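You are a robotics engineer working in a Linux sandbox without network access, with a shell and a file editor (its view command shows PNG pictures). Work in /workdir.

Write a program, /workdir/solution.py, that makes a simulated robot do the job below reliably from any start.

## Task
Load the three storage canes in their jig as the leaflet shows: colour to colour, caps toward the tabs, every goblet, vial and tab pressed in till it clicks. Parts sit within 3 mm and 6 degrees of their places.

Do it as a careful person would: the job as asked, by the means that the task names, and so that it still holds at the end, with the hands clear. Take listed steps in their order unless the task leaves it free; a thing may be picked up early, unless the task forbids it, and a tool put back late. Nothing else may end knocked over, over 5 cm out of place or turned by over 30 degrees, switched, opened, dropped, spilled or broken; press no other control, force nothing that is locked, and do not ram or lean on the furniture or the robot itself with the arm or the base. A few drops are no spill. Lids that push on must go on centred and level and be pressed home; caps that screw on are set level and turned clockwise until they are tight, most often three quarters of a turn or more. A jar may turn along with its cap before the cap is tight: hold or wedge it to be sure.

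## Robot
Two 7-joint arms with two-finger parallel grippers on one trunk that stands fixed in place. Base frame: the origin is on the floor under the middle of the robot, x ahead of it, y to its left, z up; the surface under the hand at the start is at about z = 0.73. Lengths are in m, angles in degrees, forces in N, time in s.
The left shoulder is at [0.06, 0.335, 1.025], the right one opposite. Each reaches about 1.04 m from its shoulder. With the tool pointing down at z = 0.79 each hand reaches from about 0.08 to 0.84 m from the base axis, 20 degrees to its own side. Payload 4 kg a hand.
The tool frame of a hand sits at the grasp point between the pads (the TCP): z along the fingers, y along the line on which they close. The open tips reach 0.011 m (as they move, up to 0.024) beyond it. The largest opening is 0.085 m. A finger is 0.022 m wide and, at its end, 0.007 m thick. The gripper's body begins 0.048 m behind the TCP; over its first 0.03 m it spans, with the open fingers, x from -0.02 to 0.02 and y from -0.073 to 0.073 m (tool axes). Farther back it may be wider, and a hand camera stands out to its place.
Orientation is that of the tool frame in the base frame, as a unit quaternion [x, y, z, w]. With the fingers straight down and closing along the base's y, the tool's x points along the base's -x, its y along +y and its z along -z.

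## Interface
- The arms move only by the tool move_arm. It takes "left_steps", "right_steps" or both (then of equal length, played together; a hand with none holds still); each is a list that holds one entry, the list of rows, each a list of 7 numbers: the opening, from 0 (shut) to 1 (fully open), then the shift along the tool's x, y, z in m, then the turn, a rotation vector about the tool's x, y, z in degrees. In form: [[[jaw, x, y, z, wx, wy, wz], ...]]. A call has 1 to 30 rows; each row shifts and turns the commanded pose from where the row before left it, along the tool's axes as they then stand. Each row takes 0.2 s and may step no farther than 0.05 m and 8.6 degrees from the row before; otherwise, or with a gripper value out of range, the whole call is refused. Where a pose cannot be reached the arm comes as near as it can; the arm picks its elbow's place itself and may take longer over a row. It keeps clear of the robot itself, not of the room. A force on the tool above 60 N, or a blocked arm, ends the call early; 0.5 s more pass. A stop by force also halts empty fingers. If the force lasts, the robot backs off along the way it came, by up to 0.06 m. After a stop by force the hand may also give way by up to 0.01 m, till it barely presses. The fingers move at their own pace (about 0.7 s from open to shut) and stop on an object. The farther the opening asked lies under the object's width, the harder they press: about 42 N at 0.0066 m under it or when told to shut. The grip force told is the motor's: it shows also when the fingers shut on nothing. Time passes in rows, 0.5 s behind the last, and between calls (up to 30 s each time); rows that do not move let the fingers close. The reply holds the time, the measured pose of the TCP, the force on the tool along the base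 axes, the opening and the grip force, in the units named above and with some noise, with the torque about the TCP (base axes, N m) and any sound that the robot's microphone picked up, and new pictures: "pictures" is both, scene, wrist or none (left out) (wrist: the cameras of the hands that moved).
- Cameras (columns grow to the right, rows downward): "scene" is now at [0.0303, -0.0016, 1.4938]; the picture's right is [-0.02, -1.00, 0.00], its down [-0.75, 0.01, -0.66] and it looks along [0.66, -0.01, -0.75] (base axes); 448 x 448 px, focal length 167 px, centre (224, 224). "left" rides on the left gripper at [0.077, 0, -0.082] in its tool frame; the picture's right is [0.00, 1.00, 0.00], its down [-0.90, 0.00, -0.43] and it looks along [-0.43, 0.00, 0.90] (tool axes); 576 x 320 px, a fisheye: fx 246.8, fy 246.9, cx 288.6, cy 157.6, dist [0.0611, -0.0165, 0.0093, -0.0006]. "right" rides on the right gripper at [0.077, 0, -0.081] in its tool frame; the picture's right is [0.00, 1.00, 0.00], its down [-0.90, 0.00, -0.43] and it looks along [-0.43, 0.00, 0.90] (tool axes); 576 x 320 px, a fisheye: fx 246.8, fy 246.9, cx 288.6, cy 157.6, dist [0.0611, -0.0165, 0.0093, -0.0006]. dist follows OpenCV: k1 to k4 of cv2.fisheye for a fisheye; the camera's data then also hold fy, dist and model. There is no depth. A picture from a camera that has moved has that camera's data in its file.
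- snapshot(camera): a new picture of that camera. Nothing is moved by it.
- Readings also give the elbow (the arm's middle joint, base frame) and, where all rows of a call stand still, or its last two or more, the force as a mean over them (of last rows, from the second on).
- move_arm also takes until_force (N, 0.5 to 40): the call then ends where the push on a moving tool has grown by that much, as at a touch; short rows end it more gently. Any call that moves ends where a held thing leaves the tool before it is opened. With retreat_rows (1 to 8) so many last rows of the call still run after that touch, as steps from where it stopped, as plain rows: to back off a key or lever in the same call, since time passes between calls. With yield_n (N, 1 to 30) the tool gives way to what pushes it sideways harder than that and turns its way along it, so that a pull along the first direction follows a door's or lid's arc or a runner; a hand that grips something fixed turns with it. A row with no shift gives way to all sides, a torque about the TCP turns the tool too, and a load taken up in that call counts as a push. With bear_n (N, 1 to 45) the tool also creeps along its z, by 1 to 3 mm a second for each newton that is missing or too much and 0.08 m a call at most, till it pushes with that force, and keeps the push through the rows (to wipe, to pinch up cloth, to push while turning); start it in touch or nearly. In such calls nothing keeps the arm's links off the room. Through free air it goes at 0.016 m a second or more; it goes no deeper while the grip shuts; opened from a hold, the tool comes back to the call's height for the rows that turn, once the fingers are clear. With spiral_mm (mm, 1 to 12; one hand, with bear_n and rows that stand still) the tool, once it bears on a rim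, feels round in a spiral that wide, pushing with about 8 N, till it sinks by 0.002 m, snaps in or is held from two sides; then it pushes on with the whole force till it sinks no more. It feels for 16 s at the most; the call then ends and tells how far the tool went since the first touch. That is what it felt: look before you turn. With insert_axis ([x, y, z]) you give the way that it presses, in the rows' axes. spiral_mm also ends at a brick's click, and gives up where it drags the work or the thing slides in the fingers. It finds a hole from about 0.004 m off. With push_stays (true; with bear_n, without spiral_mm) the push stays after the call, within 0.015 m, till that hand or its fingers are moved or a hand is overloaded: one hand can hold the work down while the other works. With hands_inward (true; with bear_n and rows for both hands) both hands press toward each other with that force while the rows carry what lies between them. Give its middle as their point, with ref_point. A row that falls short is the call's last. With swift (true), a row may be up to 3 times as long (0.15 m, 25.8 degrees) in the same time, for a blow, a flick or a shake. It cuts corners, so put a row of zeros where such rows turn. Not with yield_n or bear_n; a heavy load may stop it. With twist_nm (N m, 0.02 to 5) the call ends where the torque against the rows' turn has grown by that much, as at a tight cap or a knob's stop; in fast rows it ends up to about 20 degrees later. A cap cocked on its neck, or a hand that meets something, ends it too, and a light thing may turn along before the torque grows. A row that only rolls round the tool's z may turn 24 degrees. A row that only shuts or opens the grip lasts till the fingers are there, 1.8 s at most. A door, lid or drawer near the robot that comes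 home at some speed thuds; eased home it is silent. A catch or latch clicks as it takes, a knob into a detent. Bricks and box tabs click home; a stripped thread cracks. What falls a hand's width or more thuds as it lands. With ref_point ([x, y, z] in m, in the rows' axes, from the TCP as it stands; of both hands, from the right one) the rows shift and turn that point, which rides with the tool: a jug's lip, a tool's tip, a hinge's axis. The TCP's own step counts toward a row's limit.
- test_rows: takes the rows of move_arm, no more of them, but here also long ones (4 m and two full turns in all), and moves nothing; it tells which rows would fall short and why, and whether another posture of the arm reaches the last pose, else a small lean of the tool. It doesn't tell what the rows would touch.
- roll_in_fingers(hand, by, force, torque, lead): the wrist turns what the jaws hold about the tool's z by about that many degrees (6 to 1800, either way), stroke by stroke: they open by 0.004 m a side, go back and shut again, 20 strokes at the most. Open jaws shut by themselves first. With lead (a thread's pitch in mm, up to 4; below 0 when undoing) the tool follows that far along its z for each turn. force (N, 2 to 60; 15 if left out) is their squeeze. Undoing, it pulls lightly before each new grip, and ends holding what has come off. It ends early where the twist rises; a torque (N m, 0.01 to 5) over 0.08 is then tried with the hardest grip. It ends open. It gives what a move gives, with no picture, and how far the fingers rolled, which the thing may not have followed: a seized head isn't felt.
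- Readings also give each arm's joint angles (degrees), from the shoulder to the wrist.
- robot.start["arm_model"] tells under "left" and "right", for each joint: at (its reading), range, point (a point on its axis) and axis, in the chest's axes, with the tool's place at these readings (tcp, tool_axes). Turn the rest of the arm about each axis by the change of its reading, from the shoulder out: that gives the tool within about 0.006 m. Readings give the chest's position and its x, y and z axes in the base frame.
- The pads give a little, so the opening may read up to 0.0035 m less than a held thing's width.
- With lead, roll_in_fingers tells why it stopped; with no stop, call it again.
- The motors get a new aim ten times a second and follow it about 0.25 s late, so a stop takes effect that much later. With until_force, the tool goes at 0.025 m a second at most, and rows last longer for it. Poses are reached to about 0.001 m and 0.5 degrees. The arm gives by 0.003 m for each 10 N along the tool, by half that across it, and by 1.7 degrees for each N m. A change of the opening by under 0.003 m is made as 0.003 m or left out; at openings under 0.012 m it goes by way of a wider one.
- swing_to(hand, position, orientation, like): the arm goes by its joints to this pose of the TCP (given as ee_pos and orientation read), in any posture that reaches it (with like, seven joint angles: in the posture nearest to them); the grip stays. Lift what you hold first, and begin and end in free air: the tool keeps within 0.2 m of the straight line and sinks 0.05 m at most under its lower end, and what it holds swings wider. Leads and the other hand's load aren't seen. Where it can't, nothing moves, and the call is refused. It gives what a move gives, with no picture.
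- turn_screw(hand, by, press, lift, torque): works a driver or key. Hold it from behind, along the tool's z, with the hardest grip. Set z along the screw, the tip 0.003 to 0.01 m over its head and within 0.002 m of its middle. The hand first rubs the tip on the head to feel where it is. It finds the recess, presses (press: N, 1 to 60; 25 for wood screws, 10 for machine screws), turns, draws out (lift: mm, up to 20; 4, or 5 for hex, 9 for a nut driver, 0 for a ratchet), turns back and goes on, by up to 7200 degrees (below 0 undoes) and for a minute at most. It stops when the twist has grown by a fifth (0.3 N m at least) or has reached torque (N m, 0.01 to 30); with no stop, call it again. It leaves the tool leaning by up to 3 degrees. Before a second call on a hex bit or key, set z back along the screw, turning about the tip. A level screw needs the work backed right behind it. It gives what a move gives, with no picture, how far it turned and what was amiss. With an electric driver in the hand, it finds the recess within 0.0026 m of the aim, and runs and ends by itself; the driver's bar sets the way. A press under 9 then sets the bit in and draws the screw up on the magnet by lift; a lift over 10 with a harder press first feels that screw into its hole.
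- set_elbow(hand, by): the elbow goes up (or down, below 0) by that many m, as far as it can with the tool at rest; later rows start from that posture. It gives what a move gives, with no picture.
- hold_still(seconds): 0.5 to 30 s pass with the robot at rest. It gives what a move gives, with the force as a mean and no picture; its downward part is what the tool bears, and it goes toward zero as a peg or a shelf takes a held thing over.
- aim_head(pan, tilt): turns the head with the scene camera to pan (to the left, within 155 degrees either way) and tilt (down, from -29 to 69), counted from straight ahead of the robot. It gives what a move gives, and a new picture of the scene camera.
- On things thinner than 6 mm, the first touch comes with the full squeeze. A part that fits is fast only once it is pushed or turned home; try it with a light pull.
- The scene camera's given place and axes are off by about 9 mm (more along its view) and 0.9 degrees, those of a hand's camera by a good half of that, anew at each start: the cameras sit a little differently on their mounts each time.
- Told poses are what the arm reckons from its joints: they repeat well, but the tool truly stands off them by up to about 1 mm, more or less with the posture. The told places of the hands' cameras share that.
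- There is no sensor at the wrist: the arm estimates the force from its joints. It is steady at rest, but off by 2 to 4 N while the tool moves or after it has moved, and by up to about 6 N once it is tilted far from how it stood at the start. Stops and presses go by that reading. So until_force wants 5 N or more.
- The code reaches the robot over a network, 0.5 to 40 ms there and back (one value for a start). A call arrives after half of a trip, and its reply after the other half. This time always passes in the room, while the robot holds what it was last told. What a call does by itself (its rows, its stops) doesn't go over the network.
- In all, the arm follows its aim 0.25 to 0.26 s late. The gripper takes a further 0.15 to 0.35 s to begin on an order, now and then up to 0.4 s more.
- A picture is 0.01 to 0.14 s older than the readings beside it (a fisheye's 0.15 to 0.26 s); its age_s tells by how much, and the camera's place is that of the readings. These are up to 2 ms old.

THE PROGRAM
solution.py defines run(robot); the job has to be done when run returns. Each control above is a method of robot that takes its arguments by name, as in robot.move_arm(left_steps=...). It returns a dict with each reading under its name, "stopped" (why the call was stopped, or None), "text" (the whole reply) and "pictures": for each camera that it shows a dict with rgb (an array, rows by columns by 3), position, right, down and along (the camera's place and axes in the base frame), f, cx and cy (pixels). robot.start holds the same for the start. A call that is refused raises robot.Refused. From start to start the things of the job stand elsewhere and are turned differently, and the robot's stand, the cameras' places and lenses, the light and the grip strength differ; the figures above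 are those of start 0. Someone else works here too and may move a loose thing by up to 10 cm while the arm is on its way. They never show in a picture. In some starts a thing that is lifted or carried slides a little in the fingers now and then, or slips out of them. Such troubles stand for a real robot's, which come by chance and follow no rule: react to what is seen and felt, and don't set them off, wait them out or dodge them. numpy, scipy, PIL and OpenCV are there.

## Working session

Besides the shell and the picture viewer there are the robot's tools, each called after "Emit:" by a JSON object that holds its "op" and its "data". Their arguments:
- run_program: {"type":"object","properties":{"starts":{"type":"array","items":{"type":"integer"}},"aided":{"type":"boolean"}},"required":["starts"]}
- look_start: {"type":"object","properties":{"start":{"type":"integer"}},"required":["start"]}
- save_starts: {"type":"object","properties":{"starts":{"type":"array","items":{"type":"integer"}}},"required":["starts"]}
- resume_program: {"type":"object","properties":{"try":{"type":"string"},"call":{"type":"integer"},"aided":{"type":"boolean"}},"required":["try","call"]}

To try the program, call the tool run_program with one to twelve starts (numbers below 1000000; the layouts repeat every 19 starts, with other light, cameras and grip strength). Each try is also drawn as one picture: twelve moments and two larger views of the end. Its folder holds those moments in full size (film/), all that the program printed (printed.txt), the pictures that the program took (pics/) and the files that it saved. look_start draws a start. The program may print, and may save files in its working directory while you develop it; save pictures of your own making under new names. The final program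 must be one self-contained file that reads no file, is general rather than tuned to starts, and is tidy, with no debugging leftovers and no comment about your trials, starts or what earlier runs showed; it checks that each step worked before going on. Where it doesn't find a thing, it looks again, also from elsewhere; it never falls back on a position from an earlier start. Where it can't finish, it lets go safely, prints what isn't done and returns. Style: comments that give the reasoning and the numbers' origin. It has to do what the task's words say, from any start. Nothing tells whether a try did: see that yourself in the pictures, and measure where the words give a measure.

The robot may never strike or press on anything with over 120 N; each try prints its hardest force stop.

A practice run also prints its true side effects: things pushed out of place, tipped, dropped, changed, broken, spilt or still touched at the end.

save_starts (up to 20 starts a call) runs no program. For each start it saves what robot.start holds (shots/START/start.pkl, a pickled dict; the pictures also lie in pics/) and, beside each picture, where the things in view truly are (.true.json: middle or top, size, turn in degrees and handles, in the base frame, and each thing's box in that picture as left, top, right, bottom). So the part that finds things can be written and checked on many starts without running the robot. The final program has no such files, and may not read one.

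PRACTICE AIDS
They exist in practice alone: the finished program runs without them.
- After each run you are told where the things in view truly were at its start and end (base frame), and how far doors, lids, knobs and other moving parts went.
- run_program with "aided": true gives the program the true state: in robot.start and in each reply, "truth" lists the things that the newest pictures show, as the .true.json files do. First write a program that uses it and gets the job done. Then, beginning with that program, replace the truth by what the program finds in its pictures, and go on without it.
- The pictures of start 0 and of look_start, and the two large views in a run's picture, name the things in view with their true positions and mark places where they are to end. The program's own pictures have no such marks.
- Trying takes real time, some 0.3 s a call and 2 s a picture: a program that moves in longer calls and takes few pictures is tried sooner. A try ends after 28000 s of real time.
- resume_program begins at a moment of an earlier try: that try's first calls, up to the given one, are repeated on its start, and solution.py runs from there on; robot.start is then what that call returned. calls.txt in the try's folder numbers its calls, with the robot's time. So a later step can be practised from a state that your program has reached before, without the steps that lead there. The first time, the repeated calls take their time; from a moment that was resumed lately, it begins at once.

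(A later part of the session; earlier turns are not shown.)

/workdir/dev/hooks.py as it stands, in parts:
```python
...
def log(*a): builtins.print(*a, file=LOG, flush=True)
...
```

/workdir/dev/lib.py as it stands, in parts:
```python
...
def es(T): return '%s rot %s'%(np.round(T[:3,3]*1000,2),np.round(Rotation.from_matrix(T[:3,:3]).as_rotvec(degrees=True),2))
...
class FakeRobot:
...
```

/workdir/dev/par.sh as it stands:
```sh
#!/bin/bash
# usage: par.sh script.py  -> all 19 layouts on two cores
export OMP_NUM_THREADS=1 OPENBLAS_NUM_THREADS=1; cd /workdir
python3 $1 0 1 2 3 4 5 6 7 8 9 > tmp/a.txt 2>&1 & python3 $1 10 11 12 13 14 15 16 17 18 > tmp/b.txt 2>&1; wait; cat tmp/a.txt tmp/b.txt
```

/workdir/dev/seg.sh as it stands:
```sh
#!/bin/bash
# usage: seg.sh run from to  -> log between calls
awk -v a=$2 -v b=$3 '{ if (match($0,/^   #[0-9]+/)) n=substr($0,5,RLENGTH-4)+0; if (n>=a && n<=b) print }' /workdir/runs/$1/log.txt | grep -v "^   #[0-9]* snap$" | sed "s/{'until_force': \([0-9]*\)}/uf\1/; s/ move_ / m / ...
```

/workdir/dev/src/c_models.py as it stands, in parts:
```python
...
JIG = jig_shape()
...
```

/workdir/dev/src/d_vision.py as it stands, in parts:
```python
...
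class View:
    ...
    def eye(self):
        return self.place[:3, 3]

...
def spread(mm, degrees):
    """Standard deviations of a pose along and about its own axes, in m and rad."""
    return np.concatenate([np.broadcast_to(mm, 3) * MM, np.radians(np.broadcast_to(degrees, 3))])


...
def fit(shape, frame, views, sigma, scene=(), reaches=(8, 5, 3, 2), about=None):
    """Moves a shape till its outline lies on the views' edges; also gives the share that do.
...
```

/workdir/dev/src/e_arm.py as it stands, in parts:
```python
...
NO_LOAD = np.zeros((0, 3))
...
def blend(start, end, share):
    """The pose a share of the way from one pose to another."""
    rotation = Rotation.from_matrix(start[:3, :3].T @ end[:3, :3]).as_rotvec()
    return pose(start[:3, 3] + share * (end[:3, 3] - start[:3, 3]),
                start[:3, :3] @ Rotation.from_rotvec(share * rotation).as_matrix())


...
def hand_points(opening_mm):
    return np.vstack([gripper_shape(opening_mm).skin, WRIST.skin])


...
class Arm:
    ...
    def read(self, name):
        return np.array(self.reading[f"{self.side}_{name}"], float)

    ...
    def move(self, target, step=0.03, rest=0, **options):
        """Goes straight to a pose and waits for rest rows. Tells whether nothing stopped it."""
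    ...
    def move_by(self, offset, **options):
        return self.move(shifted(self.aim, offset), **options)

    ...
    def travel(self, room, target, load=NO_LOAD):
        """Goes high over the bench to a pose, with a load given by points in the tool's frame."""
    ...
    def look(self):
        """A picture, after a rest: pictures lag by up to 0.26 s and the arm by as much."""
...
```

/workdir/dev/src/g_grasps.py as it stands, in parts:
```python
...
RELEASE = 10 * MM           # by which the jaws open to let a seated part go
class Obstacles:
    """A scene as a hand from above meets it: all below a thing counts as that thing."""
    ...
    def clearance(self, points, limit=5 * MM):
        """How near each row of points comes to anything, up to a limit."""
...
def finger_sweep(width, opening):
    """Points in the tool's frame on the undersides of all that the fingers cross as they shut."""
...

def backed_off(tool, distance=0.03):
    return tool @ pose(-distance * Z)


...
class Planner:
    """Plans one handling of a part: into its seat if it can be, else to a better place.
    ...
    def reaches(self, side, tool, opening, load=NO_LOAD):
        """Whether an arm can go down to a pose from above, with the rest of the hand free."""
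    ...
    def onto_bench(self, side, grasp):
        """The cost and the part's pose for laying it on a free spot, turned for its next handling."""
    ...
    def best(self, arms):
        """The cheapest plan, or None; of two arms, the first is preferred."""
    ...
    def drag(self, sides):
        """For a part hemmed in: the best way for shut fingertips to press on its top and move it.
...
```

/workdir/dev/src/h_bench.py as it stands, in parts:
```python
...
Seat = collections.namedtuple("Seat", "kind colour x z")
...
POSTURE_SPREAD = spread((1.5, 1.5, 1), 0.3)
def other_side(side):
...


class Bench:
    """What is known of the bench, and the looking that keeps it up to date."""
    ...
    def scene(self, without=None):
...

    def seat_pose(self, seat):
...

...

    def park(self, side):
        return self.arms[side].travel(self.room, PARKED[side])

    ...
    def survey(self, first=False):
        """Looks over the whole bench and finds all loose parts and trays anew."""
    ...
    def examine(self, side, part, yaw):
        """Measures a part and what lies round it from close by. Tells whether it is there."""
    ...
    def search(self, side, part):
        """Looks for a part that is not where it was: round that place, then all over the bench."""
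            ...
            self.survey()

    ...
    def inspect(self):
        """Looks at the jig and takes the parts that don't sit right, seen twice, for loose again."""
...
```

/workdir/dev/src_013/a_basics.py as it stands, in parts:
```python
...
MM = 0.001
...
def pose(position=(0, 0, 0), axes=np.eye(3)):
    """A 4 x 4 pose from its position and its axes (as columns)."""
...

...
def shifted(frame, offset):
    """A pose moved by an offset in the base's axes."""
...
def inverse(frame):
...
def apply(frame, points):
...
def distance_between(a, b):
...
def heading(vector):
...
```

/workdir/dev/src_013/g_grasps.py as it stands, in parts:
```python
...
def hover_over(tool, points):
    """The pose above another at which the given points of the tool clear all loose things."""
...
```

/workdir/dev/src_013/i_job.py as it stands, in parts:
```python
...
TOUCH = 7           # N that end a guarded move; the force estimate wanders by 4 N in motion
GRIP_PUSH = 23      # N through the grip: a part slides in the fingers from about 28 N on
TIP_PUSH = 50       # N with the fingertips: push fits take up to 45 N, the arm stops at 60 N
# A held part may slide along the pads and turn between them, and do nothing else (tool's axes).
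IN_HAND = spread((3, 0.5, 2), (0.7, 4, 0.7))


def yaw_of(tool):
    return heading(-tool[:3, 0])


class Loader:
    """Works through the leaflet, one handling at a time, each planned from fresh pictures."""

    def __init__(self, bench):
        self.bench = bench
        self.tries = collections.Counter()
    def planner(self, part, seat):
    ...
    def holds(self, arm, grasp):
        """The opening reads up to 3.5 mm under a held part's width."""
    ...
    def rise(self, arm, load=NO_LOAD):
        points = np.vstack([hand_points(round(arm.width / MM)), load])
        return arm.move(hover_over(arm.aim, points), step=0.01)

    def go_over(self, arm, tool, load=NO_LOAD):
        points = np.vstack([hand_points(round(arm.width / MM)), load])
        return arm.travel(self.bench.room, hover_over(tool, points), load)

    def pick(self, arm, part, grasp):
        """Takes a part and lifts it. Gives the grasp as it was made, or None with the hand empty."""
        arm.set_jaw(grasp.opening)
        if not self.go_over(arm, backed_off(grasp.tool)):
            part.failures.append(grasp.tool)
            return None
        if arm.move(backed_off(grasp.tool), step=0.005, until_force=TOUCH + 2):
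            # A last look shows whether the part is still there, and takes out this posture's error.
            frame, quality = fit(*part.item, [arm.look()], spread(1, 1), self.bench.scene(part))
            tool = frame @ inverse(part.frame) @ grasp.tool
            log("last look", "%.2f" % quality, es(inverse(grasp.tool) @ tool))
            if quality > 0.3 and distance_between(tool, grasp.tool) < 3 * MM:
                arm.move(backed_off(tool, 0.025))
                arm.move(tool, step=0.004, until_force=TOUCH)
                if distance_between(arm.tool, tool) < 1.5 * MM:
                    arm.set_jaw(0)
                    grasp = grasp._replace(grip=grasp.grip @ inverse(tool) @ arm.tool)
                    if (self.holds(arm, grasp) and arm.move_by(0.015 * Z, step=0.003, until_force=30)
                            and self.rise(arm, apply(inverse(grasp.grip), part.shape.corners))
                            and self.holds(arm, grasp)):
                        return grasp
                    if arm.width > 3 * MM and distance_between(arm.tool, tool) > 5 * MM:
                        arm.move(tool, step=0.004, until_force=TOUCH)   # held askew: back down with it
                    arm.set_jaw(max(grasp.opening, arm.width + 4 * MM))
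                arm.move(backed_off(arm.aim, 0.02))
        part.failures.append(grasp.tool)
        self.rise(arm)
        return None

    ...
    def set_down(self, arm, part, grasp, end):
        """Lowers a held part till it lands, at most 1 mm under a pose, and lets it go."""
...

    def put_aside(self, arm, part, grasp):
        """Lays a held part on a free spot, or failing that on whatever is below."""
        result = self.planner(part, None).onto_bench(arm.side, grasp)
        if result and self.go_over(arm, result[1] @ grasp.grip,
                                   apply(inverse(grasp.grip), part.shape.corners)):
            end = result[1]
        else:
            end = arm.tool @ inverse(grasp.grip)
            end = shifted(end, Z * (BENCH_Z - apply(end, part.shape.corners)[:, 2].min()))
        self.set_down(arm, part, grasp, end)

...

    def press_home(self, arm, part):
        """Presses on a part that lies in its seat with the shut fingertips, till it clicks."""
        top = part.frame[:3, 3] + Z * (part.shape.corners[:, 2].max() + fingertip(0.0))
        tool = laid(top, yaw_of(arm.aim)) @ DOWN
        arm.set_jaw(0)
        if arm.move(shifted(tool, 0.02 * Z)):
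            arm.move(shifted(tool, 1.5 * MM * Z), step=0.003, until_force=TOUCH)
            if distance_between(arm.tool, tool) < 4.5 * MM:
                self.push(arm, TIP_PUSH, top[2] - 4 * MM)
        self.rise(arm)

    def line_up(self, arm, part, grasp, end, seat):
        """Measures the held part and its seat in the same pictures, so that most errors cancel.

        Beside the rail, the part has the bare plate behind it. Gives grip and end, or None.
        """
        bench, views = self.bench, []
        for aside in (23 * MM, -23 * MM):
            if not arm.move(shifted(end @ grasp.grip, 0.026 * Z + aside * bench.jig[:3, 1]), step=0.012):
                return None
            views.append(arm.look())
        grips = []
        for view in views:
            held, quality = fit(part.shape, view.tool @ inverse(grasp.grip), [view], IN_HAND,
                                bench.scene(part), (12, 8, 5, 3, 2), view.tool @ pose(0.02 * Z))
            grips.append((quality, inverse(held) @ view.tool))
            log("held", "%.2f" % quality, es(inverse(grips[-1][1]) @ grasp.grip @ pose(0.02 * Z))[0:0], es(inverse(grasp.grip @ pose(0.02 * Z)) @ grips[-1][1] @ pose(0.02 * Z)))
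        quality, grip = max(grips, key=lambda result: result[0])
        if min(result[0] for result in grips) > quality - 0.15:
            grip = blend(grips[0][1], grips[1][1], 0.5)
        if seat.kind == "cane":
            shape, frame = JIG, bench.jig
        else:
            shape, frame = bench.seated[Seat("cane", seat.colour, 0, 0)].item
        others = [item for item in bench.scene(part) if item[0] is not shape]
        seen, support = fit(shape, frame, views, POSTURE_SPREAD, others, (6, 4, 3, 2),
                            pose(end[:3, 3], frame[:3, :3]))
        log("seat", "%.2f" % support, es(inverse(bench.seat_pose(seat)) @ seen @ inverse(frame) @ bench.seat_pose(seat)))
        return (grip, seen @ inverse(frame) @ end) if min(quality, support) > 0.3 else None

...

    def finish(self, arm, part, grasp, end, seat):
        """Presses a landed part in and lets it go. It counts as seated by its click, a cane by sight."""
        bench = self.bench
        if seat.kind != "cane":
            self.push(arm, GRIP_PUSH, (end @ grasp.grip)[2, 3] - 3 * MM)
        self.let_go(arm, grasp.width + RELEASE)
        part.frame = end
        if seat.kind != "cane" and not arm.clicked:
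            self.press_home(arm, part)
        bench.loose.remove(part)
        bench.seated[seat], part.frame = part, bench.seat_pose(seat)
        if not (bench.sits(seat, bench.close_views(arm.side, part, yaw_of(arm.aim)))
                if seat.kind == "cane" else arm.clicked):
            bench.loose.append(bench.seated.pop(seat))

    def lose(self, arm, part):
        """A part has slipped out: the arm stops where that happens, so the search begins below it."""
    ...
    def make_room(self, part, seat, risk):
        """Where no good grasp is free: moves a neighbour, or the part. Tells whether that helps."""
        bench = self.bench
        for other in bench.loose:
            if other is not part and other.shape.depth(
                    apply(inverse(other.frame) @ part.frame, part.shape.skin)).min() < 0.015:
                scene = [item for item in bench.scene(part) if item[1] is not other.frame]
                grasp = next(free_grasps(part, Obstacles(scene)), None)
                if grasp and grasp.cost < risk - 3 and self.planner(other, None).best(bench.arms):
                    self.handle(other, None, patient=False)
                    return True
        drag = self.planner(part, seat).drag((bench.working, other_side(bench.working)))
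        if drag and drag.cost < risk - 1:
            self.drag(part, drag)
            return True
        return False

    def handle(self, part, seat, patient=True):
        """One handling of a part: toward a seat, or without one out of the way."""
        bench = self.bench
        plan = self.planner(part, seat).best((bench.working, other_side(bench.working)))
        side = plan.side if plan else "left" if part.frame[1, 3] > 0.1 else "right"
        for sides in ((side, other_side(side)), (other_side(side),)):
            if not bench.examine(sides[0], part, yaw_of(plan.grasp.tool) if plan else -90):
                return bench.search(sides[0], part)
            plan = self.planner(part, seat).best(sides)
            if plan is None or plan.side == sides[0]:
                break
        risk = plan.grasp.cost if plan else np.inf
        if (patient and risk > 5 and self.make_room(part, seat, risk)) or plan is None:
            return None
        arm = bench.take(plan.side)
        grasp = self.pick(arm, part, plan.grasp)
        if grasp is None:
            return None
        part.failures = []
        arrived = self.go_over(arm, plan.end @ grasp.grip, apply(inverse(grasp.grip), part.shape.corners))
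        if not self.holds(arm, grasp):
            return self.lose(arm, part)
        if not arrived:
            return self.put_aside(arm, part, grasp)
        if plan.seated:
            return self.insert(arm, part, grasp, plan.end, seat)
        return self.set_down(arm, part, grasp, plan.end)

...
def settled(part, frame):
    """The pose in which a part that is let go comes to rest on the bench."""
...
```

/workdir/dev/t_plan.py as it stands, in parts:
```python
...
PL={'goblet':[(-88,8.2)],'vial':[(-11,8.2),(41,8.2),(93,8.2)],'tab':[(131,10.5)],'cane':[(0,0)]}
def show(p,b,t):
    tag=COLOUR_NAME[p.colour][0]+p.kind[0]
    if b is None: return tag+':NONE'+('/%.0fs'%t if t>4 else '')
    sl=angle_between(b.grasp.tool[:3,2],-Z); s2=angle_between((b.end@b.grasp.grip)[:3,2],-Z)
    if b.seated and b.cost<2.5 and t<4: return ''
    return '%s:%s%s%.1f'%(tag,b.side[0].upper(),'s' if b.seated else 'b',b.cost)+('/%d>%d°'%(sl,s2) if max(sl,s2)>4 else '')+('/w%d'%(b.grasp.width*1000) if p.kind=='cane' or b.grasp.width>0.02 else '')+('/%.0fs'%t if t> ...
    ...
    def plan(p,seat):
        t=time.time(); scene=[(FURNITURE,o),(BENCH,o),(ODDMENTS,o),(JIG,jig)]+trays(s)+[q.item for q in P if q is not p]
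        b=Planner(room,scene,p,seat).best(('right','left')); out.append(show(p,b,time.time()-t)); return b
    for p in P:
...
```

```bash
cd /workdir && dev/seg.sh 013_start0 1015 1040 170; dev/seg.sh 013_start0 1090 1194 170 | grep -v swing;  dev/seg.sh 013_start0 1240 1300 170 | grep -v swing
```

```text
 #1015 m r t1632 [410.3 8.6 776.2] F [0.2, 0.2, -1.8] w 0.0165 uf30 
 #1016 m r t1634 [409.8 8.2 831.6] F [0.8, 0.5, -2.3] w 0.0165 
<< pick ok
 #1017 swing r t1638 [ 608.2 -181.3 831.3] F [1.4, 0.7, -1.6] w 0.0165 
 #1018 m r t1639 [ 630.8 -180.7 806.7] F [1.1, 0.5, -2.0] w 0.0165 
 #1019 m r t1639 [ 630.6 -180.6 807.1] F [1.11, 0.56, -2.05] w 0.0165 
 #1021 m r t1641 [ 585.2 -180.7 807.7] F [1.3, -1.2, -1.3] w 0.0165 
 #1022 m r t1642 [ 585.3 -180.8 807.2] F [1.29, -1.0, -1.65] w 0.0165 
held 0.44 [-0.09 -0. -0.05] rot [-0.06 0.28 0.08]
held 0.45 [-0.09 -0. -0.06] rot [-0.07 0.31 0.09]
seat 0.35 [ 0. -0.19 -0. ] rot [-0. 0. -0.]
 #1024 m r t1643 [ 607.4 -181. 806.5] F [0.4, 0.5, -2.5] w 0.0165 
 #1025 m r t1644 [ 607.6 -180.6 796.3] F [2.1, -0.6, -1.2] w 0.0165 
 #1026 m r t1646 [ 607.6 -180.8 782.9] F [2.1, 0.3, -1.6] w 0.0165 uf7 
landed 1.8
 #1027 m r t1647 [ 607.7 -180.6 782.6] F [1.55, 0.46, 0.33] w 0.0165 
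 #1028 m r t1648 [ 607.9 -180.4 782.5] F [0.57, 0.14, 4.37] w 0.0165 
 #1029 m r t1649 [ 607.9 -180.5 782.5] F [-0.17, 0.88, 6.21] w 0.0165 
 #1030 m r t1650 [ 607.9 -180.5 782.5] F [-1.34, 0.63, 9.33] w 0.0165 
 #1031 m r t1651 [ 607.9 -180.5 782.4] F [-1.96, 0.47, 11.12] w 0.0165 
 #1032 m r t1652 [ 607.9 -180.4 782.4] F [-3.11, -0.8, 14.6] w 0.0165 
 #1033 m r t1653 [ 607.9 -180.4 782.4] F [-3.73, 0.0, 16.31] w 0.0165 
 #1034 m r t1654 [ 608. -180.2 782.3] F [-4.86, -1.29, 19.63] w 0.0165 
 #1035 m r t1656 [ 608. -180.2 782.3] F [-5.49, -0.48, 21.37] w 0.0165 
 #1036 m r t1657 [ 607.4 -180.2 781.4] F [-7.62, -2.36, 23.37] w 0.0165 ['heard: snap']
 #1037 m r t1658 [ 607.4 -180.2 781.5] F [-2.3, -0.3, 7.7] w 0.0165 
 #1038 m r t1659 [ 607.2 -180.2 781.5] F [1.23, 0.22, -1.48] w 0.0264 
 #1039 m r t1661 [ 607.9 -177. 796.4] F [1.6, -0.4, -2.0] w 0.0264 
 #1040 m r t1662 [ 607.5 -177.1 825.6] F [2.4, -0.9, -3.7] w 0.0264 
>> handle =========== red tab [ 508.4 -259.2 735.8] ypr [-51.2 87.1 83.7] seat 131.2 call 1040
<< best right bench cost 6.0 grasp 0.9 w16.0 open28.0 slant 19>54 tool [ 501.9 -264.2 758.7] ypr [-133.8 19.7 -176.9] (3s cpu)
 #1090 m r t1735 [ 584.7 -181.2 806.1] F [0.46, -0.89, -1.48] w 0.0159 
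 #1092 m r t1737 [ 538.2 -181.6 807.1] F [2.7, -0.1, -1.3] w 0.0159 
 #1093 m r t1738 [ 538.4 -181.6 806.8] F [2.91, -0.06, -1.33] w 0.0159 
held 0.45 [0.53 0. 0.06] rot [-0.05 1.24 0.07]
held 0.45 [ 0.51 -0. 0.06] rot [-0.03 1.21 0.05]
seat 0.58 [-0.04 0.1 -0. ] rot [ 0. 0. -0.02]
 #1095 m r t1739 [ 562. -181.7 806.6] F [1.8, -0.6, -2.5] w 0.0159 
 #1096 m r t1740 [ 561.8 -181.4 796. ] F [1.5, -1.8, -0.8] w 0.0159 
 #1097 m r t1741 [ 561.7 -181.6 782.2] F [0.1, -1.7, -0.3] w 0.0159 uf7 
landed 1.6
 #1098 m r t1742 [ 561.7 -181.5 782.2] F [-0.02, -1.88, 1.57] w 0.0159 
 #1099 m r t1744 [ 561.9 -181.3 782.1] F [-0.89, -2.17, 5.34] w 0.0159 
 #1100 m r t1745 [ 561.9 -181.2 782.1] F [-1.72, -2.48, 7.4] w 0.0159 
 #1101 m r t1746 [ 561.9 -181.2 782. ] F [-2.9, -2.87, 11.08] w 0.0159 
 #1102 m r t1747 [ 561.9 -181.2 782. ] F [-3.55, -3.07, 13.03] w 0.0159 
 #1103 m r t1748 [ 561.9 -181.1 782. ] F [-4.67, -3.41, 16.62] w 0.0159 
 #1104 m r t1749 [ 561.9 -181.1 781.9] F [-5.26, -3.6, 18.64] w 0.0159 
 #1105 m r t1750 [ 561.8 -180.8 781.7] F [-6.43, -3.93, 22.21] w 0.0159 
 #1106 m r t1752 [ 561.8 -180.8 781.6] F [-6.89, -3.02, 24.06] w 0.0159 
 #1107 m r t1752 [ 561.8 -180.9 781.8] F [-2.3, -1.4, 9.4] w 0.0159 
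 #1108 m r t1754 [ 561.6 -181. 782. ] F [0.52, -1.39, -1.15] w 0.0264 
 #1109 m r t1756 [ 561.9 -176.8 796.6] F [0.8, -0.5, -1.8] w 0.0264 
 #1110 m r t1757 [ 561.8 -178. 825.6] F [1.0, -0.1, -3.0] w 0.0264 
>> press_home TROUBLE
 #1111 m r t1758 [ 561.8 -177.8 824.6] F [1.64, 0.16, -1.37] w 0.0 
 #1112 m r t1759 [ 561.5 -181. 811.5] F [1.5, 0.2, -1.6] w 0.0 
 #1113 m r t1761 [ 561.7 -181.1 793. ] F [0.4, -0.8, -0.9] w 0.0 uf7 
 #1114 m r t1762 [ 562.1 -180.8 792.2] F [1.21, -0.44, 0.89] w 0.0 
 #1115 m r t1763 [ 562.4 -180.8 792.1] F [0.67, -0.61, 2.27] w 0.0 
 #1116 m r t1764 [ 562.3 -180.6 792.1] F [0.59, -0.87, 5.47] w 0.0 
 #1117 m r t1766 [ 562.4 -180.5 792. ] F [0.09, -1.1, 7.27] w 0.0 
 #1118 m r t1767 [ 562.5 -180.5 791.9] F [-0.91, -1.49, 10.66] w 0.0 
 #1119 m r t1768 [ 562.6 -180.6 791.9] F [-1.53, -0.64, 12.58] w 0.0 
 #1120 m r t1769 [ 562.7 -180.7 791.8] F [-2.56, -1.93, 15.69] w 0.0 
 #1121 m r t1770 [ 562.8 -180.7 791.7] F [-3.13, -1.11, 17.79] w 0.0 
 #1122 m r t1771 [ 563. -180.7 791.6] F [-3.59, -1.15, 19.37] w 0.0 
 #1123 m r t1772 [ 563.4 -180.5 791. ] F [-4.2, -1.41, 22.28] w 0.0 
 #1124 m r t1774 [ 563.3 -180.5 790.9] F [-4.13, -1.65, 24.51] w 0.0 
 #1125 m r t1775 [ 563.3 -180.5 790.9] F [-4.71, -1.85, 26.35] w 0.0 
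 #1126 m r t1776 [ 563.3 -180.5 790.9] F [-5.85, -2.2, 29.78] w 0.0 
 #1127 m r t1777 [ 563.3 -180.5 790.8] F [-6.44, -2.41, 31.72] w 0.0 
 #1128 m r t1778 [ 563.3 -180.5 790.8] F [-7.65, -2.77, 35.27] w 0.0 
 #1129 m r t1779 [ 563.3 -180.5 790.8] F [-8.25, -2.97, 37.11] w 0.0 
 #1130 m r t1780 [ 563.3 -180.5 790.7] F [-9.46, -3.38, 40.6] w 0.0 
 #1131 m r t1782 [ 563.2 -180.5 790.7] F [-10.06, -3.59, 42.45] w 0.0 
 #1132 m r t1783 [ 563.2 -180.5 790.7] F [-11.12, -3.91, 45.6] w 0.0 
 #1133 m r t1784 [ 563.2 -180.5 790.7] F [-11.85, -4.14, 47.83] w 0.0 
 #1134 m r t1785 [ 563.2 -180.5 790.7] F [-12.46, -4.34, 49.57] w 0.0 
 #1135 m r t1786 [ 563. -180.5 791.7] F [-2.5, -1.1, 17.0] w 0.0 
 #1136 m r t1787 [ 562.2 -181.2 824.2] F [1.3, 0.2, -2.6] w 0.0 
>> handle =========== red tab [ 561.5 -181.3 758.5] ypr [-90. -0. 0.] seat 131.2 call 1136
<< best right SEAT cost 0.4 grasp 0.1 w16.0 open28.0 slant 10>10 tool [ 561.5 -181.1 780.7] ypr [ -90. -10. -180.]
 #1138 m r t1790 [ 496.7 -125.3 846.8] F [1.15, -0.17, -2.32] w 0.0 
 #1141 m r t1792 [ 561.7 -194.9 846.4] F [0.27, 1.4, -1.39] w 0.0 
 #1144 m r t1794 [ 626.1 -125.1 846.4] F [-0.24, -1.34, -1.35] w 0.0 
<< refit True 3 views q0.58 [ 561.2 -181.7 759.4] ypr [-88.8 0.1 -0.6] (5s cpu)
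<< best right SEAT cost 0.4 grasp 0.1 w16.0 open28.0 slant 9>10 tool [ 561.5 -181.6 781.6] ypr [-88.7 -9.9 179.4]
 #1146 m r t1801 [ 626.1 -125.1 846.3] F [-0.27, -1.39, -1.36] w 0.0279 
 #1148 m r t1804 [ 561.8 -176.5 811.3] F [1.8, 0.1, -0.1] w 0.0279 uf9 
 #1149 m r t1805 [ 561.9 -176.4 811.4] F [1.75, 0.12, -0.15] w 0.0279 
last look 0.47 [-0.28 0.09 0.17] rot [ 0.15 0.12 -0.01]
 #1151 m r t1806 [ 562. -176.4 806.5] F [1.5, 0.1, -1.0] w 0.0279 
 #1152 m r t1808 [ 561.4 -181.3 781.2] F [1.3, -0.1, -1.3] w 0.0279 uf7 
 #1153 m r t1809 [ 561.4 -181.3 781.2] F [1.3, -0.03, -1.27] w 0.0159 
 #1154 m r t1810 [ 561.8 -181.4 796.8] F [1.2, -0.3, -3.0] w 0.0159 uf30 
 #1155 m r t1812 [ 561.3 -181.7 830.4] F [0.1, -0.7, -2.1] w 0.0159 
<< pick ok
 #1157 m r t1814 [ 584.2 -181.6 806.5] F [-0.1, -0.2, -2.4] w 0.0159 
 #1158 m r t1814 [ 584. -181.6 806.8] F [0.21, -0.09, -2.04] w 0.0159 
 #1160 m r t1816 [ 538.6 -181.2 806.4] F [1.7, -0.1, -0.9] w 0.0159 
 #1161 m r t1816 [ 538.6 -181.2 806.4] F [1.75, -0.1, -0.89] w 0.0159 
held 0.47 [ 0.6 -0. 0.16] rot [-0.03 0.44 0.03]
held 0.47 [0.56 0. 0.16] rot [-0.01 0.27 0.02]
seat 0.59 [ 0.02 -0.14 -0.25] rot [0. 0. 0.02]
 #1163 m r t1818 [ 560.9 -181.6 805.7] F [0.8, 0.0, -1.4] w 0.0159 
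 #1164 m r t1819 [ 561. -181.8 795.1] F [1.1, -1.1, -1.7] w 0.0159 
 #1165 m r t1821 [ 561.3 -181.4 781.3] F [1.9, 0.3, -1.9] w 0.0159 uf7 
landed 1.1
 #1166 m r t1822 [ 561.5 -181.3 781.3] F [1.51, 0.2, 0.04] w 0.0159 
 #1167 m r t1823 [ 561.7 -181.2 781.2] F [0.71, -0.18, 4.04] w 0.0159 
 #1168 m r t1824 [ 561.8 -181. 781.2] F [0.05, -0.38, 6.18] w 0.0159 
 #1169 m r t1825 [ 561.8 -180.9 781.1] F [-1.09, -0.76, 9.55] w 0.0159 
 #1170 m r t1826 [ 561.9 -180.6 781. ] F [-1.8, -0.97, 11.79] w 0.0159 
 #1171 m r t1827 [ 561.9 -180.6 781. ] F [-2.39, -1.12, 13.68] w 0.0159 
 #1172 m r t1828 [ 561.9 -180.6 781. ] F [-3.54, -0.4, 17.24] w 0.0159 
 #1173 m r t1830 [ 561.9 -180.6 780.9] F [-4.47, -1.17, 20.25] w 0.0159 
 #1174 m r t1831 [ 562. -180.5 780.9] F [-5.29, -1.93, 22.81] w 0.0159 
 #1175 m r t1832 [ 561.8 -180.6 781.1] F [0.1, 0.6, 7.3] w 0.0159 
 #1176 m r t1833 [ 562.3 -180.8 781.1] F [1.31, -0.82, -1.51] w 0.0264 
 #1177 m r t1835 [ 561.7 -177.5 796.5] F [1.5, -0.9, -3.1] w 0.0264 
 #1178 m r t1836 [ 561.1 -177.5 825.4] F [1.5, -1.9, -2.6] w 0.0264 
>> press_home TROUBLE
 #1179 m r t1837 [ 561.2 -177.5 825.4] F [1.56, -1.99, -2.67] w 0.0 
 #1180 m r t1838 [ 561.5 -181.3 810.5] F [-0.1, 0.6, 0.3] w 0.0 
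 #1181 m r t1840 [ 561.3 -180.5 792.8] F [0.9, 0.7, -1.2] w 0.0 uf7 
 #1182 m r t1841 [ 561.8 -180.6 792.2] F [0.76, 0.09, 0.93] w 0.0 
 #1183 m r t1842 [ 561.9 -180.6 792.1] F [0.17, 0.37, 2.84] w 0.0 
 #1184 m r t1844 [ 561.9 -180.7 792.1] F [-0.67, 0.55, 5.53] w 0.0 
 #1185 m r t1845 [ 561.9 -180.7 792. ] F [-1.23, 0.46, 7.24] w 0.0 
 #1186 m r t1846 [ 562. -180.6 791.9] F [-2.29, 0.1, 10.69] w 0.0 
 #1187 m r t1847 [ 562.1 -180.6 791.9] F [-2.93, -0.11, 12.57] w 0.0 
 #1188 m r t1848 [ 562.3 -180.7 791.8] F [-3.79, -0.75, 16.55] w 0.0 
 #1189 m r t1849 [ 562.2 -180.7 791.8] F [-3.41, -0.94, 18.25] w 0.0 
 #1190 m r t1850 [ 562.2 -180.4 791.4] F [-4.2, -1.25, 21.32] w 0.0 
 #1191 m r t1852 [ 562.5 -180.4 791.2] F [-4.61, -1.41, 22.98] w 0.0 
 #1192 m r t1853 [ 561.4 -180.5 790.6] F [-6.17, -1.75, 23.58] w 0.0 ['heard: snap']
 #1193 m r t1854 [ 561.3 -180.5 790.9] F [-0.6, 0.6, 7.2] w 0.0 
 #1194 m r t1855 [ 561. -180.9 824.7] F [0.7, 0.0, -1.2] w 0.0 
>> handle =========== green tab [ 725.6 -321.8 736.1] ypr [-78.4 84.7 61.3] seat 131.2 call 1194
<< best right bench cost 6.0 grasp 0.9 w16.0 open28.0 slant 18>54 tool [ 718.8 -325.1 759.3] ypr [-138.1 17.4 -175.1] (2s cpu)
 #1240 m r t1921 [407.9 -65.8 830.9] F [2.0, -0.7, -1.3] w 0.0159 
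<< pick ok
 #1242 m r t1925 [ 675.9 -182.1 806.5] F [1.3, -1.8, -0.5] w 0.0159 
 #1243 m r t1925 [ 675.5 -182.1 806.5] F [1.22, -1.8, -0.93] w 0.0159 
 #1245 m r t1927 [ 629.8 -181.6 806.4] F [1.8, -0.6, -0.1] w 0.0159 
 #1246 m r t1927 [ 629.8 -181.6 806.6] F [1.55, -1.16, -1.0] w 0.0159 
held 0.47 [ 0.63 -0. 0.22] rot [ 0.07 0. -0.1 ]
held 0.46 [ 0.62 -0. 0.19] rot [ 0.12 0.27 -0.15]
seat 0.42 [0. 0.07 0.12] rot [ 0. -0. 0.]
 #1248 m r t1929 [ 653. -181.9 807.1] F [0.9, -2.2, -0.6] w 0.0159 
 #1249 m r t1930 [ 653.3 -182.5 795.4] F [0.5, -2.4, -2.3] w 0.0159 
 #1250 m r t1932 [ 653.4 -182.3 789.3] F [0.4, 0.2, 0.0] w 0.0159 uf7 ["stopped in row 7 (right hand): the force on the tool changed by as much as was asked; the commande
landed 8.6
 #1251 m r t1933 [ 653.2 -182.4 806.9] F [1.1, 0.3, -3.1] w 0.0159 
 #1252 m r t1934 [ 675.7 -182.1 805.6] F [0.3, -0.8, -0.7] w 0.0159 
 #1253 m r t1935 [ 675.6 -182. 806. ] F [-0.01, -0.77, -0.81] w 0.0159 
 #1255 m r t1936 [ 629.7 -182.1 806.8] F [2.8, -0.7, -1.6] w 0.0159 
 #1256 m r t1937 [ 630.1 -182.5 806.5] F [1.9, -0.58, -1.7] w 0.0159 
held 0.47 [ 0.01 -0. 0.02] rot [ 0.05 -0.15 -0.07]
held 0.46 [ 0.02 -0. 0.02] rot [ 0.05 -0.09 -0.07]
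seat 0.49 [-0.01 0.07 0.13] rot [-0. -0. -0.01]
 #1258 m r t1938 [ 653.3 -182.8 806.2] F [1.4, 1.0, -2.2] w 0.0159 
 #1259 m r t1939 [ 653.7 -182.4 795.1] F [1.4, -0.3, -2.3] w 0.0159 
 #1260 m r t1941 [ 653.2 -182.2 781.9] F [2.3, -0.5, -1.2] w 0.0159 uf7 
landed 1.2
 #1261 m r t1942 [ 653.4 -182.3 781.4] F [2.57, -0.48, 0.25] w 0.0159 
 #1262 m r t1943 [ 653.5 -182.3 781.4] F [2.11, -0.32, 2.84] w 0.0159 
 #1263 m r t1944 [ 653.7 -181.9 781.3] F [0.87, -1.46, 5.84] w 0.0159 
 #1264 m r t1945 [ 653.8 -181.9 781.3] F [0.19, -0.79, 7.43] w 0.0159 
 #1265 m r t1946 [ 653.7 -181.9 781.3] F [0.83, -0.9, 9.72] w 0.0159 
 #1266 m r t1947 [ 653.7 -181.8 781.3] F [0.39, -1.0, 11.32] w 0.0159 
 #1267 m r t1948 [ 653.7 -181.8 781.2] F [-0.89, -1.33, 14.36] w 0.0159 
 #1268 m r t1950 [ 653.7 -181.8 781.2] F [-1.53, -1.52, 15.95] w 0.0159 
 #1269 m r t1951 [ 653.7 -181.8 781.2] F [-2.73, -1.83, 18.9] w 0.0159 
 #1270 m r t1952 [ 653.7 -181.8 781.2] F [-3.45, -2.03, 20.62] w 0.0159 
 #1271 m r t1953 [ 653.7 -181.7 781.1] F [-5.01, -3.31, 23.89] w 0.0159 
 #1272 m r t1954 [ 653.7 -181.8 781.3] F [1.4, -0.9, 8.5] w 0.0159 
 #1273 m r t1956 [ 653.2 -182.1 781.4] F [2.56, -1.08, -0.8] w 0.0264 
 #1274 m r t1957 [ 653.3 -178.4 794.8] F [2.1, -2.1, -2.7] w 0.0264 
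 #1275 m r t1958 [ 653. -178.8 824.7] F [0.6, -1.7, -3.0] w 0.0264 
>> press_home TROUBLE
 #1276 m r t1960 [ 653.2 -178.5 825.1] F [0.55, -2.03, -2.66] w 0.0 
 #1277 m r t1961 [ 653.8 -181.1 810.1] F [1.1, -0.1, -0.9] w 0.0 
 #1278 m r t1964 [ 653. -181.5 792.5] F [1.7, -2.0, -0.5] w 0.0 uf7 
 #1279 m r t1965 [ 653.9 -181. 792.1] F [1.19, -2.06, 1.11] w 0.0 
 #1280 m r t1966 [ 654. -180.9 792.1] F [0.69, -2.12, 3.37] w 0.0 
 #1281 m r t1968 [ 654.4 -181. 792. ] F [-0.21, -2.36, 6.16] w 0.0 
 #1282 m r t1969 [ 654.4 -181.2 792. ] F [0.61, -1.64, 7.35] w 0.0 
 #1283 m r t1970 [ 654.6 -180.9 791.9] F [-0.21, -2.56, 10.12] w 0.0 
 #1284 m r t1971 [ 654.7 -181. 791.8] F [-0.94, -2.11, 11.66] w 0.0 
 #1285 m r t1972 [ 654.8 -181. 791.8] F [-1.67, -2.2, 13.2] w 0.0 
 #1286 m r t1973 [ 655.1 -181. 791.8] F [-2.76, -2.52, 16.08] w 0.0 
 #1287 m r t1974 [ 655.2 -181. 791.7] F [-3.43, -2.69, 17.68] w 0.0 
 #1288 m r t1975 [ 655.2 -181. 791.6] F [-2.81, -2.78, 20.12] w 0.0 
 #1289 m r t1976 [ 655.3 -180.9 791.5] F [-3.11, -2.89, 21.39] w 0.0 
 #1290 m r t1978 [ 654.6 -180.8 790.7] F [-4.14, -2.73, 24.02] w 0.0 ['heard: snap']
 #1291 m r t1979 [ 654.4 -180.8 791. ] F [1.3, -1.3, 8.5] w 0.0 
 #1292 m r t1980 [ 653.1 -181.8 824.3] F [2.7, -0.4, -1.4] w 0.0 
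 #1294 m r t1990 [637.7 18.9 818.3] F [1.4, -1.45, -1.36] w 0.0 
 #1297 m r t1992 [577.7 -31.5 818.1] F [0.97, -0.52, -2.42] w 0.0 
 #1300 m r t1994 [637.7 -80.9 818.7] F [1.07, 0.11, -1.99] w 0.0 
```

```bash
cd /workdir && cat dev/sub.py && python3 - <<'EOF'
import re
p='/workdir/dev/src/i_job.py'
s=open(p).read()
def rep(a,b):
    global s
    assert s.count(a)==1,(s.count(a),a)
    s=s.replace(a,b)
rep('''GRIP_PUSH = 23      # N through the grip: a part slides in the fingers from about 28 N on
TIP_PUSH = 50       # N with the fingertips: push fits take up to 45 N, the arm stops at 60 N
# A held part may slide along the pads and turn between them, and do nothing else (tool's axes).
IN_HAND = spread((3, 0.5, 2), (0.7, 4, 0.7))
''','''GRIP_PUSH = 35      # N through the grip at most; mostly the part slides in the fingers before that
TIP_PUSH = 48       # N with the fingertips: push fits take up to 45 N, the arm stops at 60 N
# A held part may slide along the pads and turn between them, and do nothing else (tool's axes).
IN_HAND = spread((3, 0.5, 2), (0.7, 4, 0.7))
TAB_IN_HAND = spread((2, 0.5, 1), 0.5)      # too little of a held tab shows to measure its turn
''')
rep('''def yaw_of(tool):
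    return heading(-tool[:3, 0])

''','''def yaw_of(tool):
    return heading(-tool[:3, 0])


def load_of(part, grasp):
    """A held part's corners in the tool's frame."""
    return apply(inverse(grasp.grip), part.shape.corners)

''')
rep('''        points = np.vstack([hand_points(round(arm.width / MM)), load])
        return arm.move(hover_over(arm.aim, points), step=0.01)

    def go_over(self, arm, tool, load=NO_LOAD):
        points = np.vstack([hand_points(round(arm.width / MM)), load])
        return arm.travel(self.bench.room, hover_over(tool, points), load)
''','''        return arm.move(self.bench.room.hover_over(arm.aim, arm.width, load), step=0.01)

    def go_over(self, arm, tool, load=NO_LOAD):
        room = self.bench.room
        return arm.travel(room, room.hover_over(tool, arm.width, load), load)
''')
rep('''                            and self.rise(arm, apply(inverse(grasp.grip), part.shape.corners))
                            and self.holds(arm, grasp)):
''','''                            and self.rise(arm, load_of(part, grasp)) and self.holds(arm, grasp)):
''')
a=s.index('    def put_aside'); b=s.index('    def press_home')
s=s[:a]+'''    def carry(self, arm, part, grasp, end):
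        """Takes a held part to above a pose. Tells whether it is there, and still held."""
        return self.go_over(arm, end @ grasp.grip, load_of(part, grasp)) and self.holds(arm, grasp)

    def put_aside(self, arm, part, grasp):
        """Lays a held part on a free spot, else back where it was, else on whatever is below."""
        part.failures.append(grasp.tool)
        result = self.planner(part, None).onto_bench(arm.side, grasp)
        for end in (result[1], part.frame) if result else (part.frame,):
            if self.holds(arm, grasp) and self.carry(arm, part, grasp, end):
                return self.set_down(arm, part, grasp, end)
        if not self.holds(arm, grasp):
            return self.lose(arm, part)
        return self.set_down(arm, part, grasp, settled(part, arm.tool @ inverse(grasp.grip)))

    def push(self, arm, limit, floor):
        """Pushes down in steps of some 4 N till a click, a limit in N or a floor; then eases off."""
        unloaded = arm.force
        for _ in range(20):
            load = arm.force - unloaded
            if arm.clicked or load[2] > limit or arm.tool[2, 3] < floor:
                break
            # The loaded arm also shoves sideways, which would cock the part; so it gives way there.
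            arm.move_by(np.append(0.2 * load[:2], -2.5) * MM, rest=2)
        # The arm is a spring: at full load it would jump down as the fingers open.
        arm.move(blend(arm.aim, arm.tool, 2 / 3), rest=1)

'''+s[b:]
a=s.index('    def line_up'); b=s.index('    def finish')
s=s[:a]+'''    def measure_grip(self, part, grasp, views):
        """The tool's pose in a held part's frame as pictures show it, or None if they don't."""
        grips, sigma = [], TAB_IN_HAND if part.kind == "tab" else IN_HAND
        for view in views:
            held, quality = fit(part.shape, view.tool @ inverse(grasp.grip), [view], sigma,
                                self.bench.scene(part), (12, 8, 5, 3, 2), view.tool @ pose(0.02 * Z))
            grips.append((quality, inverse(held) @ view.tool))
            log("held", "%.2f" % quality, es(inverse(grasp.grip @ pose(0.02 * Z)) @ grips[-1][1] @ pose(0.02 * Z)))
        (worse, other), (quality, grip) = sorted(grips, key=lambda result: result[0])
        if worse > quality - 0.15:
            grip = blend(grip, other, 0.5)
        # A tab that has slid may have turned as well, so it is better taken anew.
        slid = part.kind == "tab" and distance_between(inverse(grip), inverse(grasp.grip)) > 1.5 * MM
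        return None if slid or quality < 0.3 else grip

    def measure_seat(self, part, seat, views):
        """The motion that takes a seat to where pictures show it: the jig's, then the cane's in it."""
        bench, motion = self.bench, np.eye(4)
        carriers = [(JIG, bench.jig, POSTURE_SPREAD)]
        if seat.kind != "cane":
            carriers.append((*bench.seated[Seat("cane", seat.colour, 0, 0)].item, CANE_PLAY))
        for shape, frame, sigma in carriers:
            others = [(other, motion @ place) for other, place in bench.scene(part) if other is not shape]
            seen, quality = fit(shape, motion @ frame, views, sigma, others, (6, 4, 3, 2),
                                bench.seat_pose(seat))
            if quality > 0.25:
                motion = seen @ inverse(frame)
            log("seat", "%.2f" % quality, es(inverse(bench.seat_pose(seat)) @ seen @ inverse(frame) @ bench.seat_pose(seat)))
        return motion

    def line_up(self, arm, part, grasp, end, seat):
        """Measures the held part and its seat in the same pictures, so that most errors cancel.

        Beside the rail, the part has the bare plate behind it. Gives grip and end, or None.
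        """
        views = []
        for aside in (23 * MM, -23 * MM):
            if not arm.move(shifted(end @ grasp.grip, 0.026 * Z + aside * end_side(self.bench)), step=0.012):
                return None
            views.append(arm.look())
        grip = self.measure_grip(part, grasp, views)
        if grip is None:
            return None
        fingers = apply(end @ grip, finger_sweep(grasp.width, grasp.width + RELEASE))
        if Obstacles(self.bench.scene(part)).clearance(fingers) < 0:    # it has slid too far
            return None
        for view in views:
            view.load = [(part.shape, view.tool @ inverse(grip))]
        return grip, self.measure_seat(part, seat, views) @ end

    def insert(self, arm, part, grasp, planned, seat):
        """Puts a held part into its seat; one that won't go in is put aside."""
        bench, blocked = self.bench, True
        for offset in (0, 0.9 * MM, -0.9 * MM):     # a tab's slot finds the blade from 0.5 mm off
            lined_up = self.line_up(arm, part, grasp, planned, seat)
            if lined_up is None or not self.holds(arm, grasp):
                blocked = False
                break
            grasp, end = grasp._replace(grip=lined_up[0]), shifted(lined_up[1], offset * bench.jig[:3, 0])
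            tool = end @ grasp.grip
            arm.sounds = ""
            arm.move(shifted(tool, 0.026 * Z), step=0.012)
            arm.move(shifted(tool, 0.015 * Z), rest=1)
            arm.move(shifted(tool, (-0.5 if seat.kind == "cane" else 1.5) * MM * Z), step=0.002,
                     until_force=TOUCH)
            # A part that is out of line lands on a clip, blade or block, 7 mm too high or more.
            log("landed", "%.1f" % ((arm.tool[2, 3] - tool[2, 3]) / MM))
            if arm.tool[2, 3] - tool[2, 3] < 4 * MM and self.holds(arm, grasp):
                return self.finish(arm, part, grasp, end, seat)
            arm.move(shifted(tool, 0.026 * Z), step=0.005)
        self.rise(arm, load_of(part, grasp))
        self.put_aside(arm, part, grasp)
        if blocked:     # something may lie in the seat, or its cane may have come out
            bench.inspect()
            bench.survey()
        return None

'''+s[b:]
s=s.replace('aside * end_side(self.bench)), step=0.012):','aside * self.bench.jig[:3, 1]),\n                            step=0.012):')
rep('''(end @ grasp.grip)[2, 3] - 3 * MM)''','''(end @ grasp.grip)[2, 3] - 1.5 * MM)''')
rep('''self.planner(other, None).best(bench.arms):''','''self.planner(other, None).best(bench.both()):''')
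a=s.index('        plan = self.planner(part, seat).best((bench.working'); b=s.index('        risk = plan.grasp.cost')
s=s[:a]+'''        plan = self.planner(part, seat).best(bench.both())
        side = plan.side if plan else "left" if part.frame[1, 3] > 0.1 else "right"
        # The arm that takes the part has to measure it itself, since each reckons a little differently.
        for arms in (bench.both(side), bench.both(side)[1:]):
            if not bench.examine(arms[0].side, part, yaw_of(plan.grasp.tool) if plan else -90):
                return bench.search(arms[0].side, part)
            plan = self.planner(part, seat).best(arms)
            if plan is None or plan.side == arms[0].side:
                break
'''+s[b:]
a=s.index('        arrived = self.go_over(arm, plan.end'); b=s.index('        if plan.seated:')
s=s[:a]+'''        if not self.carry(arm, part, grasp, plan.end):
            return self.put_aside(arm, part, grasp)
'''+s[b:]
rep('''drag((bench.working, other_side(bench.working)))''','''drag([arm.side for arm in bench.both()])''')
rep('''TAB_IN_HAND = spread((2, 0.5, 1), 0.5)      # too little of a held tab shows to measure its turn
''','''TAB_IN_HAND = spread((2, 0.5, 1), 0.5)      # too little of a held tab shows to measure its turn
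CANE_PLAY = spread(0.5, 0.15)               # of a cane in its two pockets
''')
open(p,'w').write(s)
p='/workdir/dev/src/h_bench.py'
s=open(p).read()
rep('''    def park(self, side):''','''    def both(self, first=None):
        """The two arms; the working one first, if no other side is given."""
        first = first or self.working
        return self.arms[first], self.arms[other_side(first)]

    def park(self, side):''')
open(p,'w').write(s)
p='/workdir/dev/t_plan.py'
s=open(p).read()
rep("b=Planner(room,scene,p,seat).best(('right','left'))","b=Planner(room,scene,p,seat).best(ARMS)")
rep("def show(p,b,t):","ARMS=list(Bench(FakeRobot()).arms.values())\ndef show(p,b,t):")
open(p,'w').write(s)
EOF
grep -n "load(grasp)\|def load" dev/src/g_grasps.py
```

```text
def sub(p,a,b):
    p='/workdir/dev/'+p; s=open(p).read(); assert s.count(a)==1,(p,s.count(a),a); open(p,'w').write(s.replace(a,b))
246:                if cost < np.inf and self.reaches(side, tool, grasp.width + RELEASE, self.load(grasp)):
250:    def load(self, grasp):
292:                if self.reaches(side, end @ grasp.grip, grasp.opening, self.load(grasp)):
```

```bash
cd /workdir && python3 - <<'EOF'
import sys; sys.path.insert(0,'dev'); from sub import sub
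sub('src/i_job.py','''def load_of(part, grasp):
    """A held part's corners in the tool's frame."""
    return apply(inverse(grasp.grip), part.shape.corners)


''','')
sub('src/g_grasps.py','''    def load(self, grasp):
        return apply(inverse(grasp.grip), self.part.shape.corners)

''','')
sub('src/g_grasps.py','''                if cost < np.inf and self.reaches(side, tool, grasp.width + RELEASE, self.load(grasp)):''','''                if cost < np.inf and self.reaches(side, tool, grasp.width + RELEASE,
                                                  load_of(self.part, grasp)):''')
sub('src/g_grasps.py','self.load(grasp)','load_of(part, grasp)')
sub('src/g_grasps.py','''def backed_off(''','''def load_of(part, grasp):
    """A held part's corners in the tool's frame."""
    return apply(inverse(grasp.grip), part.shape.corners)


def backed_off(''')
EOF
sed -n 226,240p dev/src/g_grasps.py; export OMP_NUM_THREADS=1; time dev/par.sh dev/t_plan.py
```

```text
        key = side, *tool[:3, 1:3].round(1).flat, *tool[:3, 3].round(2)
        if key not in self.out_of_reach:
            room, points = self.room, riding_points(opening, load)
            if (room.posture(side, tool, points, margin=3 * MM) is not None
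                    and all(room.posture(side, room.hover_over(low, opening), points) is not None
                            for low in (tool, backed_off(tool)))
                    and self.obstacles.clearance(apply(tool, hand_body(opening))) > 4 * MM):
                return True
            self.out_of_reach.add(key)
        return False

    def into_seat(self, side, grasp):
        """The cost and the part's pose for seating it, or None. A tube may go in at any roll."""
        if self.seat is None or not grasp.seats:
            return None
Still running in the background as job /tmp/bash_jobs.1000/3e2d23a3ba43 (pid 5485).
```

```bash
cd /workdir && cat tmp/a.txt tmp/b.txt; ps aux | grep t_plan | head
```

```text
0 73s *gg:Rb10.5 *bv:Rb6.3/w47 *bv:Lb5.7 *gv:Rb9.4/w46 *gv:Rb5.9/w47 rv:Ls3.7 rt:Rb6.8/30>45°/9s bt:Rb10.0 bt:Rb6.8/30>45°/15s gt:Rb9.4/8s gt:Rb6.8/30>45°/15s
1 54s *bv:Rb5.6/10>10° *gv:Rb5.5 gv:Lb6.8/10>10°/6s gv:Lb7.4/19>20°/w48 rt:Rb7.2/20>54° bt:Rb6.8/30>45°/8s gt:Rb7.2/20>54°/14s
2 57s *bg:Rb4.7 *bv:Rb6.8/w47 gg:Rb6.5/10>10° rv:Lb7.4/29>30°/w48 rv:Lb5.9/6s bv:Ls3.6/10>0° rt:Rb6.8/30>45°/7s bt:Rb7.2/20>54°/16s gt:Rb6.8/30>45°/6s
3 78s bv:Lb9.1/30>30° bv:Ls2.8/10>0° gv:Rb5.2/10>10°/w46/4s rt:Rb9.8/12s rt:Rb6.8/30>45°/16s bt:Rb7.1/20>54°/7s gt:Rb7.2/20>54°/18s
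4 64s *rv:Rb5.2/9>10° *bv:Rb5.2/w46 *gv:NONE gv:Ls2.9/10>13° rt:Rb8.6/20>54°/16s bt:Rb6.8/30>45°/7s gt:Rb9.2/6s gt:Rb6.8/30>45°/13s
5 66s *bg:Rb4.5/6>0° *gv:Rb4.3 rv:Lb6.0/8>10° bv:Ls3.8/10>6° gv:Ls3.0/0>13° rt:Rb9.6/6s rt:Rb6.8/30>45°/13s bt:Rb9.7/10>10° bt:Rb6.8/30>45°/13s gt:Rb7.2/20>54°/8s
6 64s *gg:Rb4.4/5>0° *rv:Rb4.4/5>10° bv:Ls4.0 gv:Ls3.7/12>12° rt:Rb9.4/6s rt:Rb6.8/30>45°/14s bt:Rb9.8/10s bt:Rb6.8/30>45°/14s gt:Rb7.2/20>54°
7 44s *bg:Rb4.8/7>0° *gv:Rb6.4/10>10°/w46 rv:Rs6.9/20>9° rv:Rs3.5/4>10° bv:Rs5.3/10>0°/5s rt:Rb7.2/20>54°/7s bt:Rb7.2/20>54°/7s gt:Rb6.8/30>45°/6s
10 57s *rv:Rb8.8/w46 rv:Lb6.2/w47/6s gv:Lb5.8 gv:Ls2.9/10>7° rt:Lb7.8/30>45°/18s bt:Rb7.2/20>54°/6s gt:Rb7.2/20>54°/8s
11 64s *rg:Rb5.1/6>0° bv:Lb7.1/19>20°/w48 bv:Ls3.6/10>12° gv:Rb5.8/w46/5s rt:Rb7.2/20>54°/8s bt:Rb9.4/7s bt:Rb6.8/30>45°/16s gt:Rb6.8/30>45°/8s
12 55s *rg:NONE *gv:Rb6.3/9>10°/w47 *gv:Rb9.6/w47 rv:Rb5.5/10>10°/4s gv:Ls2.7/10>9° rt:NONE bt:Rb9.4/7s bt:Rb6.8/30>45°/16s gt:Rb7.2/20>54°/8s
13 54s *rv:Lb5.8/7>0° *gv:Rb5.8/w47 rv:Rb6.5/10>10°/w46/5s bv:Lb6.0/9>10° gv:Ls3.2/10>7° rt:Rb9.6/20>50°/5s bt:Rb6.8/30>45°/13s gt:Rb7.2/20>54°/7s
14 79s *bv:Rb9.1/w46 *gv:Rb6.3/w47 rv:Lb6.3/w46/7s rv:Lb8.6/50>50°/w48 rv:Lb7.4/9>10°/w48 bv:Ls4.0/10>0° rt:Rb7.2/20>54°/5s bt:Rb9.8/6s bt:Rb6.8/30>45°/15s gt:Rb9.8/10>10°/6s gt:Rb6.8/30>45°/13s
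15 51s *bg:Rb5.1/11>10° *bv:Lb10.9/w47 *gv:Rb5.2/10>10° rv:Ls4.1/10>0° rv:Lb7.9/39>40°/w48 rv:Lb6.5/5s bv:Lb6.2/10>10°/w46/6s rt:Rb6.6/20>54°/4s bt:Rb6.6/20>54°/9s gt:Rb6.6/20>54°/5s
16 53s *rv:Rb6.1/4>0°/w47 rg:Rs4.6/9>10° bv:Lb7.3/20>20°/w46 gv:Lb5.9 gv:Ls5.7/10>0° rt:Rb6.8/30>45°/7s bt:Rb9.8/6s bt:Rb6.8/30>45°/14s gt:Rb7.2/20>54°
17 94s rc:Ls2.6/6>10°/w10 rg:Rb8.4/13>14° gg:Rb6.6/9>10° bv:Lb6.1/10>10°/w46/7s gv:Lb7.7/19>20° rt:Rb9.8/8s rt:Rb6.8/30>45°/13s bt:Rb9.8/9s bt:Rb6.8/30>45°/13s gt:Rb9.8/11s gt:Rb6.8/30>45°/13s
agent     5489  0.0  0.1   5260  4236 ?        S    04:43   0:00 /bin/bash dev/par.sh dev/t_plan.py
agent     5509  0.0  0.0   4320  2628 ?        S    04:52   0:00 grep t_plan
```

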